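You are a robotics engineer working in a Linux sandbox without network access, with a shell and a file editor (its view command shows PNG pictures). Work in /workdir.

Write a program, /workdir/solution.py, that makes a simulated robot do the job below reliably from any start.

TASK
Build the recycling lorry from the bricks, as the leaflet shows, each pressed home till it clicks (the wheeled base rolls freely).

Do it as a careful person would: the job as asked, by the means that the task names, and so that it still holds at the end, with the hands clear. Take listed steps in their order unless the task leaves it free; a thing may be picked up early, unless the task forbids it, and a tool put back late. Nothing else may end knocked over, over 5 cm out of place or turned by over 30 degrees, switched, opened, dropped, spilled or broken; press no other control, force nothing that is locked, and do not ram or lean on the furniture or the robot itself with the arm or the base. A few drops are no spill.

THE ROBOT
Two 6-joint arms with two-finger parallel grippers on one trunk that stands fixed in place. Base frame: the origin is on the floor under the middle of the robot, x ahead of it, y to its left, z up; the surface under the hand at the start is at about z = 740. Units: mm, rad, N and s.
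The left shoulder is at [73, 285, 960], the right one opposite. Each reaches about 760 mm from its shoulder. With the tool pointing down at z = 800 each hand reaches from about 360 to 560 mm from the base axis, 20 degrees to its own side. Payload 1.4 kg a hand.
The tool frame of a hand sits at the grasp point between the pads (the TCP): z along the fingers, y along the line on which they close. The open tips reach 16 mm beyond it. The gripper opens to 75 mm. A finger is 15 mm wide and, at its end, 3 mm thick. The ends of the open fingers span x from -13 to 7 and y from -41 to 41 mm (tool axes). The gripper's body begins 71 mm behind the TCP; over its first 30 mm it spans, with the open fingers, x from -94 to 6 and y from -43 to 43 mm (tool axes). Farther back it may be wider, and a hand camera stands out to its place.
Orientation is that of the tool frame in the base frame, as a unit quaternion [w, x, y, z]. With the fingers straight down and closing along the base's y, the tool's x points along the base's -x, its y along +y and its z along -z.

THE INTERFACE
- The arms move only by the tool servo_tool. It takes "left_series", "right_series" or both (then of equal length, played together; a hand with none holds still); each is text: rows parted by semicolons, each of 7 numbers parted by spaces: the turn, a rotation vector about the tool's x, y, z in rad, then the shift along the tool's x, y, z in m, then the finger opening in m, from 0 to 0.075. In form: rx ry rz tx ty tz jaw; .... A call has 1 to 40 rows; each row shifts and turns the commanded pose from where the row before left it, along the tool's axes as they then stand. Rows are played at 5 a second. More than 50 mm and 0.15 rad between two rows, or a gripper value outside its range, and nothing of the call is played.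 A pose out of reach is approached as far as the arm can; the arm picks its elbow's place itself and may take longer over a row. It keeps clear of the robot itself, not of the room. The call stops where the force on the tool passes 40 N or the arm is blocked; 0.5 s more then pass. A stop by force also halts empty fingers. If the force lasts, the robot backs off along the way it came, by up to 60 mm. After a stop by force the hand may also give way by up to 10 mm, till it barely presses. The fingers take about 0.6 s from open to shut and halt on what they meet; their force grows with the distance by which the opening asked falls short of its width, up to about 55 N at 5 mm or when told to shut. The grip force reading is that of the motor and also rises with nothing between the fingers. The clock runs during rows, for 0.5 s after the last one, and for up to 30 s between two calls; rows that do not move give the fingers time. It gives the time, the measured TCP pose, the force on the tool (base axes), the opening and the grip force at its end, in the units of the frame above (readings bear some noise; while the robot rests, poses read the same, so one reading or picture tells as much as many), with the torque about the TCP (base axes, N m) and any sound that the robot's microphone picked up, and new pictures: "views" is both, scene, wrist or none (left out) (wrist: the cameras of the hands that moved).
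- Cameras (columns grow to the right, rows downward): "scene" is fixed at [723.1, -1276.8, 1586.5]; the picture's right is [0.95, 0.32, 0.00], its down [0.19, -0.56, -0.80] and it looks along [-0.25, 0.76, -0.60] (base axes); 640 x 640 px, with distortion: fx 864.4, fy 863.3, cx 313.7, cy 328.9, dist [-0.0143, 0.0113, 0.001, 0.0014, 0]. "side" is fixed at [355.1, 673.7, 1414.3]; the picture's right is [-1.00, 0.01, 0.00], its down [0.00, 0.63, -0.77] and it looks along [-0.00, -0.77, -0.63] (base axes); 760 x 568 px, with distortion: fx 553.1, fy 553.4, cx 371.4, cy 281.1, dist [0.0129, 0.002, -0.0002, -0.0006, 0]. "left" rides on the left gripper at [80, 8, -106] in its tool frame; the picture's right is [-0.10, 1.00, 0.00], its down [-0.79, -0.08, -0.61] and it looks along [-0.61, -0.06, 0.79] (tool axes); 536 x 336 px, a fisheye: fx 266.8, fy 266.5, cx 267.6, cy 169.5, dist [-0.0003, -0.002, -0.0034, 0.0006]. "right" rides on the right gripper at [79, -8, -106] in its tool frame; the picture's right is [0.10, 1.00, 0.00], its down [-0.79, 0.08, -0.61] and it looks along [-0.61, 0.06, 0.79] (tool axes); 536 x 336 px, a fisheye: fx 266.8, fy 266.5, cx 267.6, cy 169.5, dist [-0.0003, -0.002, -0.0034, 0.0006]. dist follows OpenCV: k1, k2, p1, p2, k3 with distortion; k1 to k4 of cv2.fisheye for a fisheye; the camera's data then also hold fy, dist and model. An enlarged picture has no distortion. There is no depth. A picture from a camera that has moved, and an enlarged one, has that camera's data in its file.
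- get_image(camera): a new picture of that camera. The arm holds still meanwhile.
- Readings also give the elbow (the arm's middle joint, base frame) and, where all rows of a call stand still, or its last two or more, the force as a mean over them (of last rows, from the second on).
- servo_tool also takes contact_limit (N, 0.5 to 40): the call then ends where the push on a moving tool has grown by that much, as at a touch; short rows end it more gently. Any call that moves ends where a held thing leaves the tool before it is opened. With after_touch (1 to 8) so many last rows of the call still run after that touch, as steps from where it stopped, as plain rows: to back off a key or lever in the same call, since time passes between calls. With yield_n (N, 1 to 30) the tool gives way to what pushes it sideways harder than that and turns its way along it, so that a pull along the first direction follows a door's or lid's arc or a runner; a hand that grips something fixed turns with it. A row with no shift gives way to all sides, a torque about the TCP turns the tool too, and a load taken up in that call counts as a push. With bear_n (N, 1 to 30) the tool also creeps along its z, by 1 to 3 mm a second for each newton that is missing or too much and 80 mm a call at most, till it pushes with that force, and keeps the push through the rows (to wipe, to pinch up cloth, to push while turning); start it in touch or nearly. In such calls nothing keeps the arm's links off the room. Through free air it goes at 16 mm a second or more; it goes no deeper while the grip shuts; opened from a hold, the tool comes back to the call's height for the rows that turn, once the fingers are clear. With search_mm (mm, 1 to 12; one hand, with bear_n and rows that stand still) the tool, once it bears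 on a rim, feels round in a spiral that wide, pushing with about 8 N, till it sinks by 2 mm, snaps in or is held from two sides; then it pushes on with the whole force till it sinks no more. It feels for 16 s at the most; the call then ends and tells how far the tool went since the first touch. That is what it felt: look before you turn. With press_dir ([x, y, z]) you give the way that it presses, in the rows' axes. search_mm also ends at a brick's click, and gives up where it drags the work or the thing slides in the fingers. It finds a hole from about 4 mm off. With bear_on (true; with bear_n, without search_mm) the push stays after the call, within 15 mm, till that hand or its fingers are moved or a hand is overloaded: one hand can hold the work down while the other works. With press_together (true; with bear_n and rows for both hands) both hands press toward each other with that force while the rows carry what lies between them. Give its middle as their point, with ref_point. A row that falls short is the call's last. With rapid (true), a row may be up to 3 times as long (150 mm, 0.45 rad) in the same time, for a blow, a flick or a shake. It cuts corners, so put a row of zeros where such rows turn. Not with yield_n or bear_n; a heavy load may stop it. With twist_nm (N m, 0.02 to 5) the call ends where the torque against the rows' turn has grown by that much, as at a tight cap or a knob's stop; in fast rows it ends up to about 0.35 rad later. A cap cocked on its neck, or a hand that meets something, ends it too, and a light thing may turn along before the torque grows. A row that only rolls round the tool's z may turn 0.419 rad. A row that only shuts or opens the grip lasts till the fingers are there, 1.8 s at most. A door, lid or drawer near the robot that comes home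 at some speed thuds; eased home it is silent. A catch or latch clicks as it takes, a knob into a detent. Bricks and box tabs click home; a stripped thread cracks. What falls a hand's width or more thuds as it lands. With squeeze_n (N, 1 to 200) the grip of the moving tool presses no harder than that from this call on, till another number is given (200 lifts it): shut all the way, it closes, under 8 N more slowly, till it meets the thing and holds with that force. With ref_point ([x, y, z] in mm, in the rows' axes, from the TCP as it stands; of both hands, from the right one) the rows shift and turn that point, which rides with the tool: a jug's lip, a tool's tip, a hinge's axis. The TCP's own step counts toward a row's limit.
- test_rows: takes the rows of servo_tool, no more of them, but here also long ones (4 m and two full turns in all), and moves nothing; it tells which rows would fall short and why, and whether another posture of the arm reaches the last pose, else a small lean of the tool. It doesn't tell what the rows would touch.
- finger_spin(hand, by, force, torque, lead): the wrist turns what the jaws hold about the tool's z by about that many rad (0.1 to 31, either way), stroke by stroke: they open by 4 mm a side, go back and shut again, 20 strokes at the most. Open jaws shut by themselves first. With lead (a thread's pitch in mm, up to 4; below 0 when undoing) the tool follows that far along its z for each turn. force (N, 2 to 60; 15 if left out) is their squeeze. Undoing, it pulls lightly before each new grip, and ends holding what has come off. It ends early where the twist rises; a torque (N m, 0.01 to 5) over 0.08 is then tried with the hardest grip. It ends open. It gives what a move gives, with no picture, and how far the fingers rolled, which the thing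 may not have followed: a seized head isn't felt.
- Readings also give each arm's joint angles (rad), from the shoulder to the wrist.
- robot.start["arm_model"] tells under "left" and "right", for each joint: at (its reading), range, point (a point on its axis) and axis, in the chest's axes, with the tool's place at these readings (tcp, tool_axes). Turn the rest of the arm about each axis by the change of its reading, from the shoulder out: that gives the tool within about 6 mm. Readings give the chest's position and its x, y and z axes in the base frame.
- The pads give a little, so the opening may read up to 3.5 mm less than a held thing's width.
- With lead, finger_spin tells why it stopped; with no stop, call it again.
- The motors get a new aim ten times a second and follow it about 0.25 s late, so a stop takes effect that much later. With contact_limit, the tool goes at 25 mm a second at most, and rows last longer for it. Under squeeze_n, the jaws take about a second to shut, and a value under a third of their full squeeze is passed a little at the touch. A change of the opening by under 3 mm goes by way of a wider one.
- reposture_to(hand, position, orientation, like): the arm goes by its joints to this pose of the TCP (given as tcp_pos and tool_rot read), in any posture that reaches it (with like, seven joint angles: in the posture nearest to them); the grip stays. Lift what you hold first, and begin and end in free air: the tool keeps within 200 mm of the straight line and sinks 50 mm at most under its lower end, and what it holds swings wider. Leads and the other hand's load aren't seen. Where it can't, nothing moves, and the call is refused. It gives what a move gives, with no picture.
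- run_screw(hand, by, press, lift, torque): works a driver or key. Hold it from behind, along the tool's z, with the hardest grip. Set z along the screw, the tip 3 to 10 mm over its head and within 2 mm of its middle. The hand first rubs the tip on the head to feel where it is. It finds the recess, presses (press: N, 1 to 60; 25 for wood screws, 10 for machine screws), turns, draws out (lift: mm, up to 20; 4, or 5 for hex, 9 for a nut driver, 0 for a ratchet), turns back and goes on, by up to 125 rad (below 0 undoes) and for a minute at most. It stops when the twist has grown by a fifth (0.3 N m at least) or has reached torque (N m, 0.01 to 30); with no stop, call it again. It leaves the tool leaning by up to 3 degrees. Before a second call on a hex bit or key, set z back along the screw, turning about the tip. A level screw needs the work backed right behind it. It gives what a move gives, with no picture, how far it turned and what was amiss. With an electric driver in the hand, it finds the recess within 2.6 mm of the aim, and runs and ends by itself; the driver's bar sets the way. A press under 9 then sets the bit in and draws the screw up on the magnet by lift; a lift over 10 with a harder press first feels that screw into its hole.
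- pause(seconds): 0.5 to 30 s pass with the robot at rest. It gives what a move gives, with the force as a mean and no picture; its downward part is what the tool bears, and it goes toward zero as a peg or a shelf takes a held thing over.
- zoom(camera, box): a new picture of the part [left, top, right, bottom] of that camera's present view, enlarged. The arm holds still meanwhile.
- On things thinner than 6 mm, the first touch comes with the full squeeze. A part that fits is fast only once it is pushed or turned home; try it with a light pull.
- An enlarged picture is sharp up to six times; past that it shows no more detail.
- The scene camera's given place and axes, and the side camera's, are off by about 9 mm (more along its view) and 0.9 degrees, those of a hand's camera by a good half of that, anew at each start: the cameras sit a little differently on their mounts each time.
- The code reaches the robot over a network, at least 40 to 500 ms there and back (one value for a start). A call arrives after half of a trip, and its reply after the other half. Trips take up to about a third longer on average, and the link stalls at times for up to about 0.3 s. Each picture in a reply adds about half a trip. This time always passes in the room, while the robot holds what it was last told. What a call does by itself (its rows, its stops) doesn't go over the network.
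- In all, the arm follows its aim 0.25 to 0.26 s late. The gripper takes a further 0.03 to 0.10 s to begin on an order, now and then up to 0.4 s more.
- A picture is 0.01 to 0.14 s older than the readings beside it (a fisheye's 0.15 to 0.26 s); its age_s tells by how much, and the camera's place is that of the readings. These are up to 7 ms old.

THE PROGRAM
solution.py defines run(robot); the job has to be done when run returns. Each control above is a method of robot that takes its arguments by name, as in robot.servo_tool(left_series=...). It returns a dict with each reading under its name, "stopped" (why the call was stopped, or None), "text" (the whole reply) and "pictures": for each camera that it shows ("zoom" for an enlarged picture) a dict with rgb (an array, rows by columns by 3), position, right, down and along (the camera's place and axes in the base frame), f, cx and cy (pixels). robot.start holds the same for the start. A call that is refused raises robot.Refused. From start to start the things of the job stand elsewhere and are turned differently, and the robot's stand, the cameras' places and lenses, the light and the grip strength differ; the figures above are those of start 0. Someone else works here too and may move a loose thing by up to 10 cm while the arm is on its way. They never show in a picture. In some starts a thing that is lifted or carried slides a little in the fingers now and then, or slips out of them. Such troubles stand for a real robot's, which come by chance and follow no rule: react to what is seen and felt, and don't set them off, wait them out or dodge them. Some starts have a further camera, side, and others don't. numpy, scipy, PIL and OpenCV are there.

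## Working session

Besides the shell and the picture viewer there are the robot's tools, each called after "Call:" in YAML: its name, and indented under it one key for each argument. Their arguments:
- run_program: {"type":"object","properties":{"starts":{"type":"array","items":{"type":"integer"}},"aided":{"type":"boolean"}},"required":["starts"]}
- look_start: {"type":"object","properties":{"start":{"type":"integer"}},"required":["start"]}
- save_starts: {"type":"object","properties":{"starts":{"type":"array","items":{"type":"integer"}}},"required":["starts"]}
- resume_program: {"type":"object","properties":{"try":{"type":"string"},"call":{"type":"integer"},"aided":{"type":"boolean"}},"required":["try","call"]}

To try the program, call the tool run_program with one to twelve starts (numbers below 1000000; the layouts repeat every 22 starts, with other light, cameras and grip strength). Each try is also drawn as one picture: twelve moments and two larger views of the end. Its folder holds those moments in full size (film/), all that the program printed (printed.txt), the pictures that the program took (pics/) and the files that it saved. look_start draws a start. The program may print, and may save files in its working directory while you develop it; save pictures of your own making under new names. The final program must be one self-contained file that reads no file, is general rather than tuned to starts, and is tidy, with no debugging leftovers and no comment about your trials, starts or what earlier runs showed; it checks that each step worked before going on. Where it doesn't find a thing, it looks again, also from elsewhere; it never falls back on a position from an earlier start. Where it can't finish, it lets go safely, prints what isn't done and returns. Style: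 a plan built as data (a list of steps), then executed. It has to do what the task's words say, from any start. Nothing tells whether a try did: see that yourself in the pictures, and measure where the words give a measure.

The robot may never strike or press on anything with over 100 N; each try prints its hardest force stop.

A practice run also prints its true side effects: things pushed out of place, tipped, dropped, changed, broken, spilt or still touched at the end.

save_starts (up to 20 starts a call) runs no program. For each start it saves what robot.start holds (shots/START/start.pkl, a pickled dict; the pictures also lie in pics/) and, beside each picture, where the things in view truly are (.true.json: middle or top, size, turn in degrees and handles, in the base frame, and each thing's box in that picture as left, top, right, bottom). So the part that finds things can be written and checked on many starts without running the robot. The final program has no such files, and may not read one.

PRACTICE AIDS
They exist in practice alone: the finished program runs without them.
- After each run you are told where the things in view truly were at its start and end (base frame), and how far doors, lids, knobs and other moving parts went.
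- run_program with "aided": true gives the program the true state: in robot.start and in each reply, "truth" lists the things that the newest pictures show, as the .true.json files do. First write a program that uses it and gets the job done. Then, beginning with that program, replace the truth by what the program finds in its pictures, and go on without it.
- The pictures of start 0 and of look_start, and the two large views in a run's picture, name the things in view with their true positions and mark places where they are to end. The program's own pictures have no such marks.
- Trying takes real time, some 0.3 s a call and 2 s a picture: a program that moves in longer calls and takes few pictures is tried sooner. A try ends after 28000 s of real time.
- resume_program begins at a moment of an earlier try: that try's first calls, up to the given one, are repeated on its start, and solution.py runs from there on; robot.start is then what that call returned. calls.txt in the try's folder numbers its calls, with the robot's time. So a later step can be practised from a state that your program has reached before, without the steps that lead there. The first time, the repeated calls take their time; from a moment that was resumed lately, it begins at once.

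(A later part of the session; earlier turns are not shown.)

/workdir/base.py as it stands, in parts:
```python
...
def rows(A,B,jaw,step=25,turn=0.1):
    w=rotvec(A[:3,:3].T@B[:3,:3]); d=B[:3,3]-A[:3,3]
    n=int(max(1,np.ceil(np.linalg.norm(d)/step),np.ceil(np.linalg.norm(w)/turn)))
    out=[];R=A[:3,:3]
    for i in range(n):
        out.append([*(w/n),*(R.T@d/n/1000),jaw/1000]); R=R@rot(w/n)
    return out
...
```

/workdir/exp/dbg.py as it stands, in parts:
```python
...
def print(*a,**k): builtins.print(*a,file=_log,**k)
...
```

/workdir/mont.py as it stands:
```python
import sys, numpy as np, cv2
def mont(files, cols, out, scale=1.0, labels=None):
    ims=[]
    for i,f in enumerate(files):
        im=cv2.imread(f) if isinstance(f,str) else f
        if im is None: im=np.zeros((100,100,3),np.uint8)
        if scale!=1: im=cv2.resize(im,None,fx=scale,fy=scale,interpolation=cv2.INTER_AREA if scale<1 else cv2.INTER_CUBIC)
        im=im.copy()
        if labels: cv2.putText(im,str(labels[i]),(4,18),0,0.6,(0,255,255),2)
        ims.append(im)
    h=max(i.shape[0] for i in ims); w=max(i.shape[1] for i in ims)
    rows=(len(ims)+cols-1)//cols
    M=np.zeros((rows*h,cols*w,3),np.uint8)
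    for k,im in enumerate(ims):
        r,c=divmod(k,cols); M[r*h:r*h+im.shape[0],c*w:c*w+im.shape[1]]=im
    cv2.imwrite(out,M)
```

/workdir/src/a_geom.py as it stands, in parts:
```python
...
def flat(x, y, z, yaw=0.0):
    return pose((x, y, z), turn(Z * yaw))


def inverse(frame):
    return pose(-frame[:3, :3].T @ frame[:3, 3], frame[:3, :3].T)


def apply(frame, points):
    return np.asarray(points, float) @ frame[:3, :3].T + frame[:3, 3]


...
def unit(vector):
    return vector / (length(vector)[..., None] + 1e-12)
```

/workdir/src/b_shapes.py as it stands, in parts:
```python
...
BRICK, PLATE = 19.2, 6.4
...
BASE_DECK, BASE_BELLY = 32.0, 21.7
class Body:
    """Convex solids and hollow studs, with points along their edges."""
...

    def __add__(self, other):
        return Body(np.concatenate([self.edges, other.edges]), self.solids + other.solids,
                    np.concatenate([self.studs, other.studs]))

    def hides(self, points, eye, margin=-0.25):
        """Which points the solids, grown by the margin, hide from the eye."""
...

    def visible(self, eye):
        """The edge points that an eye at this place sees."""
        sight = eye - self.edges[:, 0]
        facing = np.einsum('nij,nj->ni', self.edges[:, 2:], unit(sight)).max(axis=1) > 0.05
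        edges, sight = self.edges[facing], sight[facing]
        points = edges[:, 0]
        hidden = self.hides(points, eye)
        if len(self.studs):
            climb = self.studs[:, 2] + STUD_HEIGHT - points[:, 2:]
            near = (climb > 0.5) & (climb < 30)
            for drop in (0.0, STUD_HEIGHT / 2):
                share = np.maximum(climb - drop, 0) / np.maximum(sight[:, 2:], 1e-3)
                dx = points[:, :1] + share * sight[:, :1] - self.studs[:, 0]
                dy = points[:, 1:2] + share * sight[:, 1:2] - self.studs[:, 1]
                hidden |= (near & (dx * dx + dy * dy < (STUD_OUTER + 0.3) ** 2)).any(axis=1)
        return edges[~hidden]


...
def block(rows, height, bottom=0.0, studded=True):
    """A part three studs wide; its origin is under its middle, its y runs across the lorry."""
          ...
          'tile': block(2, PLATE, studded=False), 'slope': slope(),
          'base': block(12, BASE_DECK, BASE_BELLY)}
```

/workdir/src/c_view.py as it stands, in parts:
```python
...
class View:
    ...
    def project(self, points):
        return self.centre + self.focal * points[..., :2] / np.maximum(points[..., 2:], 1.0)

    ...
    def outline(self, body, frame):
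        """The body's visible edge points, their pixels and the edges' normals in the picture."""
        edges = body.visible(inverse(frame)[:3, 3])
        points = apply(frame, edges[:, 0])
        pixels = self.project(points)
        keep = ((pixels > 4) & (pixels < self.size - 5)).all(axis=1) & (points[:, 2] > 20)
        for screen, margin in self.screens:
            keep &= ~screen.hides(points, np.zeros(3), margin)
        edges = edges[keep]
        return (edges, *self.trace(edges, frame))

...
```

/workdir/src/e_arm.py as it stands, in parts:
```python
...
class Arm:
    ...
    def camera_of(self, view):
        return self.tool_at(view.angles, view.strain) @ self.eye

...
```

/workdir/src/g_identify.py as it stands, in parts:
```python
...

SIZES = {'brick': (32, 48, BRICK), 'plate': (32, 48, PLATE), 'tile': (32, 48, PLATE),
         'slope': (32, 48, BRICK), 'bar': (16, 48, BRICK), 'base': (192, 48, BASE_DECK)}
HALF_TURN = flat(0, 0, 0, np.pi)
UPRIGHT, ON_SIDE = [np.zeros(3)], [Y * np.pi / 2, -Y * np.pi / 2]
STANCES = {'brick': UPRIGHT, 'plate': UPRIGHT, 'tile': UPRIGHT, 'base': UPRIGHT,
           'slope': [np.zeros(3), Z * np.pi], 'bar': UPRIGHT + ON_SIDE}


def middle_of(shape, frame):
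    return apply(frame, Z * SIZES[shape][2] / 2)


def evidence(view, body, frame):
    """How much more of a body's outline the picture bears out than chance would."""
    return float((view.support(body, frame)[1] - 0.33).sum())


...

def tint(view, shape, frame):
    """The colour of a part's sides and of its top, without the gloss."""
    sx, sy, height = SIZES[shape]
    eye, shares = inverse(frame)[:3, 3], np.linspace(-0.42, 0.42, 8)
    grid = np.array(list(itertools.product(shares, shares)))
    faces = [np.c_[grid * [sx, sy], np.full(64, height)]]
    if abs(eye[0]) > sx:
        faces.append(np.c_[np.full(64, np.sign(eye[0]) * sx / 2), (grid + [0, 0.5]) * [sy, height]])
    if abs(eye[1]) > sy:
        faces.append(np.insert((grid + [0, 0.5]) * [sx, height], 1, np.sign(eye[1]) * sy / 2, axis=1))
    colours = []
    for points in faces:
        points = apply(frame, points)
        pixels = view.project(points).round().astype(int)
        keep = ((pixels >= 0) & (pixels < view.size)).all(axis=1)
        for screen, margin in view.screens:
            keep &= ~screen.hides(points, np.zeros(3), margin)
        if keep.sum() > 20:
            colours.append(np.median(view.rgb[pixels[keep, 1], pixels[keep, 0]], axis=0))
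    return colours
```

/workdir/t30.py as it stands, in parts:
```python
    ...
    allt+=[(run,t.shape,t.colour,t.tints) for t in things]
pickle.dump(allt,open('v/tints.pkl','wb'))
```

```bash
cd /workdir && cat > t31.py <<'EOF'
from dev import *
allt=pickle.load(open('v/tints.pkl','rb')); rows={}
for run,shape,col,tints in allt:
    name=(col.split(' two')[0] if col else '?')+' '+shape
    tops=np.array([t[0] for t in tints if t]); allf=np.array([c for t in tints for c in t])
    if not len(tops): continue
    ch=np.median((tops+8)/(tops+8).sum(1,keepdims=True),0); ch2=np.median((allf+8)/(allf+8).sum(1,keepdims=True),0)
    rows.setdefault(name,[]).append(f"{np.median(tops,0).astype(int)}{(ch2[:2]*100).round().astype(int)}".replace('  ',' '))
for k in sorted(rows): print(k,' '.join(rows[k]))
EOF
python3 t31.py
```

```text
? bar [228 109 24][61 32] [236 109 19][62 31] [246 113 15][63 31] [154 106 20][53 40] [217 106 43][59 30] [231 106 23][62 30] [197 142 43][52 39] [252 128 67][60 32]
? brick [ 90 46 121][34 19] [87 48 18][50 36] [92 52 22][49 35] [ 67 26 109][32 14] [ 90 37 123][34 16] [101 64 30][48 35] [ 91 45 127][33 18] [82 42 12][50 36] [114 70 38][49 34] [124 71 170][32 19] [ 93 44 123][32 19] [110 64 30][49 34] [216 213 196][35 34]
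? plate [206 196 179][35 34] [180 174 171][35 33] [230 215 198][36 34] [191 175 161][35 34] [253 247 237][34 33] [221 208 187][36 34]
? slope [214 149 101][56 32]
? tile [216 207 193][35 34] [153 147 151][32 35] [241 202 156][40 34] [147 147 147][34 34] [135 134 138][33 33] [148 151 148][33 35]
black brick [12 9 7][34 37] [6 5 7][31 33] [12 9 6][28 43] [10 7 4][37 34] [25 22 26][23 43] [23 20 16][29 41]
blue brick [ 12 62 129][10 32] [ 9 48 107][17 30] [ 11 59 132][ 8 31] [ 5 43 103][11 29] [ 20 67 139][15 30] [ 9 59 125][10 30] [ 13 59 125][10 32] [ 40 69 129][25 29] [ 25 81 175][12 32] [ 20 87 182][ 8 31] [ 16 71 145][ 9 32] [ 18 69 137][14 31]
dark grey wheeled base base [89 86 80][32 38] [52 51 53][33 33] [76 73 72][32 38] [60 56 54][34 38] [99 96 97][31 36] [82 74 66][35 37]
green brick [ 26 104 44][15 59] [ 8 108 41][12 63] [ 18 109 51][25 50] [ 6 91 38][ 9 62] [ 20 116 49][15 59] [ 15 102 39][13 62] [12 98 35][13 62] [ 6 89 31][12 64] [ 34 140 68][19 53] [ 30 142 70][19 53] [ 13 108 41][12 62] [ 22 114 49][14 59]
grey tile [157 153 149][32 36] [135 133 134][34 33] [161 158 163][33 34] [149 146 149][34 33] [170 170 170][32 35] [158 157 158][32 35] [157 158 157][33 35] [149 140 138][36 33] [191 187 191][32 34] [194 188 191][34 33] [160 156 162][33 33] [185 168 156][34 35] [185 169 156][34 35] [169 155 144][36 33]
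light blue brick [113 159 189][26 34] [ 79 119 155][21 35] [115 162 195][25 34] [108 151 181][24 35] [127 178 223][25 34] [121 161 185][24 36]
orange bar [253 136 74][59 31]
orange slope [225 108 27][61 30] [231 118 32][61 31] [197 148 90][54 33] [191 90  4][64 32] [252 134 61][58 31]
red brick [169 33 23][71 19] [182 60 51][62 22] [166 18 12][75 15] [192 21 13][77 15] [170 20  9][75 17] [176 23 11][76 16] [155 23 13][73 19] [137 12  6][75 15] [219 41 36][71 17] [200 24 21][75 14] [208 31 17][71 22] [171 22 10][69 19]
white brick [227 217 195][35 35] [211 198 189][35 34] [244 237 225][35 34] [164 160 147][34 34] [230 219 211][34 33] [206 203 185][34 34]
yellow brick [206 143 20][52 38] [203 138 10][55 39] [178 117  2][55 40] [201 134  6][56 39] [189 125  2][56 38] [232 161 14][56 40] [198 129  8][56 39] [180 130 13][54 39] [236 165 43][53 37] [252 185 33][55 40] [224 146 19][56 37] [212 165 97][53 40]
```

```bash
cd /workdir && python3 - <<'EOF'
import re
# ---- shapes: cheaper visibility, pruned assemblies
s=open('src/b_shapes.py').read()
s=s.replace('''    def __add__(self, other):
        return Body(np.concatenate([self.edges, other.edges]), self.solids + other.solids,
                    np.concatenate([self.studs, other.studs]))
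''','''    def topped(self, other):
        """This body with another set on top of it, less the studs which that covers."""
        def free(points):
            planes = other.solids[0]
            return (points @ planes[:, :3].T + planes[:, 3]).max(axis=1) > -0.5

        return Body(np.r_[self.edges[free(self.edges[:, 0])], other.edges], self.solids + other.solids,
                    np.r_[self.studs[free(self.studs + 2 * Z)], other.studs])
''')
s=s.replace('''    def visible(self, eye):
        """The edge points that an eye at this place sees."""
        sight = eye - self.edges[:, 0]
        facing = np.einsum('nij,nj->ni', self.edges[:, 2:], unit(sight)).max(axis=1) > 0.05
        edges, sight = self.edges[facing], sight[facing]
''','''    def visible(self, edges, eye):
        """Those of its edge points that an eye at this place sees."""
        sight = eye - edges[:, 0]
        facing = np.einsum('nij,nj->ni', edges[:, 2:], unit(sight)).max(axis=1) > 0.05
        edges, sight = edges[facing], sight[facing]
''')
s=s.replace('''          'base': block(12, BASE_DECK, BASE_BELLY)}
''','''          'base': block(12, BASE_DECK, BASE_BELLY)}
SIZES = {'brick': (32, 48, BRICK), 'plate': (32, 48, PLATE), 'tile': (32, 48, PLATE),
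         'slope': (32, 48, BRICK), 'bar': (16, 48, BRICK), 'base': (192, 48, BASE_DECK)}
TRACK = 76.0  # the base's width over its wheels
CORNERS = np.array(list(itertools.product((-0.5, 0.5), (-0.5, 0.5), (0, 1))))


def middle_of(shape, frame):
    return apply(frame, Z * SIZES[shape][2] / 2)
''')
open('src/b_shapes.py','w').write(s)
s=open('src/c_view.py').read()
a=s.index("        edges = body.visible(inverse(frame)[:3, 3])"); b=s.index("        return (edges, *self.trace")
s=s[:a]+'''        points = apply(frame, body.edges[:, 0])
        pixels = self.project(points)
        inside = ((pixels > 4) & (pixels < self.size - 5)).all(axis=1) & (points[:, 2] > 20)
        edges = body.visible(body.edges[inside], inverse(frame)[:3, 3])
        for screen, margin in self.screens:
            edges = edges[~screen.hides(apply(frame, edges[:, 0]), np.zeros(3), margin)]
'''+s[b:]
open('src/c_view.py','w').write(s)
# ---- identify
s=open('src/g_identify.py').read()
a=s.index("SIZES = {"); b=s.index("def evidence(")
s=s[:a]+'''HALF_TURN = flat(0, 0, 0, np.pi)
UPRIGHT, ON_SIDE = [np.zeros(3)], [Y * np.pi / 2, -Y * np.pi / 2]
STANCES = {'brick': UPRIGHT, 'plate': UPRIGHT, 'tile': UPRIGHT, 'base': UPRIGHT,
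           'slope': [np.zeros(3), Z * np.pi], 'bar': UPRIGHT + ON_SIDE}
COLOURS = {'green': (18, 110, 48), 'red': (178, 24, 14), 'yellow': (205, 142, 12),
           'blue': (12, 62, 135), 'light blue': (105, 152, 188), 'white': (215, 208, 195),
           'black': (10, 9, 9), 'purple': (90, 42, 125), 'brown': (95, 54, 22),
           'orange': (228, 110, 24), 'grey': (158, 154, 154)}
ONLY_COLOUR = {'plate': 'white', 'tile': 'grey', 'slope': 'orange', 'bar': 'orange'}


'''+s[b:]
a=s.index("def tint(")
s=s[:a]+'''def tint(view, shape, frame):
    """The colour of the side of a part that faces upward."""
    size, up = np.array(SIZES[shape]), (view.arm.camera_of(view) @ frame)[2, :3]
    shares = np.array(list(itertools.product(np.linspace(-0.38, 0.38, 7), repeat=3)))
    shares[:, abs(up).argmax()] = 0.4 * np.sign(up[abs(up).argmax()])
    points = apply(frame, (shares + Z / 2) * size)
    pixels = np.clip(view.project(points).round().astype(int), 0, view.size - 1)
    keep = ~view.screens[0][0].hides(points, np.zeros(3), 1.5)
    pixels = pixels[keep] if keep.any() else pixels
    return np.median(view.rgb[pixels[:, 1], pixels[:, 0]], axis=0)


def unlikeness(seen, colour):
    """How badly a colour, lit more or less brightly and with some gloss, explains a tint."""
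    reference = np.array(COLOURS[colour], float)
    noise = 5 + 0.045 * seen.max()
    slopes = np.r_[np.c_[reference, np.ones(3)] / noise, [[1 / 0.18, 0], [0, 1 / 25]]]
    misses = np.r_[(seen - reference) / noise, 0, 0.3]
    misses -= slopes @ np.linalg.lstsq(slopes, misses, rcond=None)[0]
    return misses @ misses
'''
open('src/g_identify.py','w').write(s)
EOF
cat > t31.py <<'EOF'
from dev import *
allt=pickle.load(open('v/tints.pkl','rb')); rows={}
for run,shape,col,tints in allt:
    name=(col.split(' two')[0] if col else '?')+' '+shape
    if shape=='base': continue
    for t in tints:
        if not t: continue
        cs=[c for c in COLOURS if shape!='brick' or c not in('orange','grey')]; u={c:unlikeness(t[0],c) for c in cs}; b=min(u,key=u.get) if shape=='brick' else ONLY_COLOUR[shape]
        rows.setdefault(name,{}).setdefault(b,[]).append(u[b])
for k in sorted(rows): print(k,{c:(len(v),np.percentile(v,[50,90,100]).round(1).tolist()) for c,v in rows[k].items()})
for t,c in (((241,202,156),'grey'),((197,142,43),'orange'),((154,106,20),'orange'),((216,207,193),'grey'),((60,56,54),'white'),((99,96,97),'white'),((125,150,122),'grey')): print(t,c,round(unlikeness(np.array(t),c),1))
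EOF
python3 t31.py
```

```text
? bar {'orange': (20, [0.4, 6.5, 8.3])}
? brick {'purple': (41, [0.7, 2.7, 3.5]), 'brown': (28, [0.4, 1.2, 2.9]), 'white': (1, [0.1, 0.1, 0.1])}
? plate {'white': (30, [0.7, 1.7, 2.9])}
? slope {'orange': (4, [9.3, 21.7, 26.2])}
? tile {'grey': (12, [0.3, 2.0, 13.7])}
black brick {'black': (13, [0.3, 0.6, 1.2])}
blue brick {'blue': (58, [0.3, 2.7, 5.8]), 'light blue': (1, [5.5, 5.5, 5.5])}
green brick {'green': (70, [0.6, 2.2, 10.2]), 'white': (1, [11.1, 11.1, 11.1])}
grey tile {'grey': (38, [0.3, 1.8, 3.0])}
light blue brick {'light blue': (30, [0.5, 1.4, 3.1])}
orange bar {'orange': (1, [2.3, 2.3, 2.3])}
orange slope {'orange': (17, [0.6, 6.1, 16.9])}
red brick {'red': (65, [0.5, 1.4, 8.1])}
white brick {'white': (13, [0.3, 1.1, 1.6])}
yellow brick {'yellow': (59, [0.6, 2.3, 15.8])}
(241, 202, 156) grey 13.9
(197, 142, 43) orange 6.4
(154, 106, 20) orange 7.3
(216, 207, 193) grey 2.1
(60, 56, 54) white 12.4
(99, 96, 97) white 7.3
(125, 150, 122) grey 4.5
```

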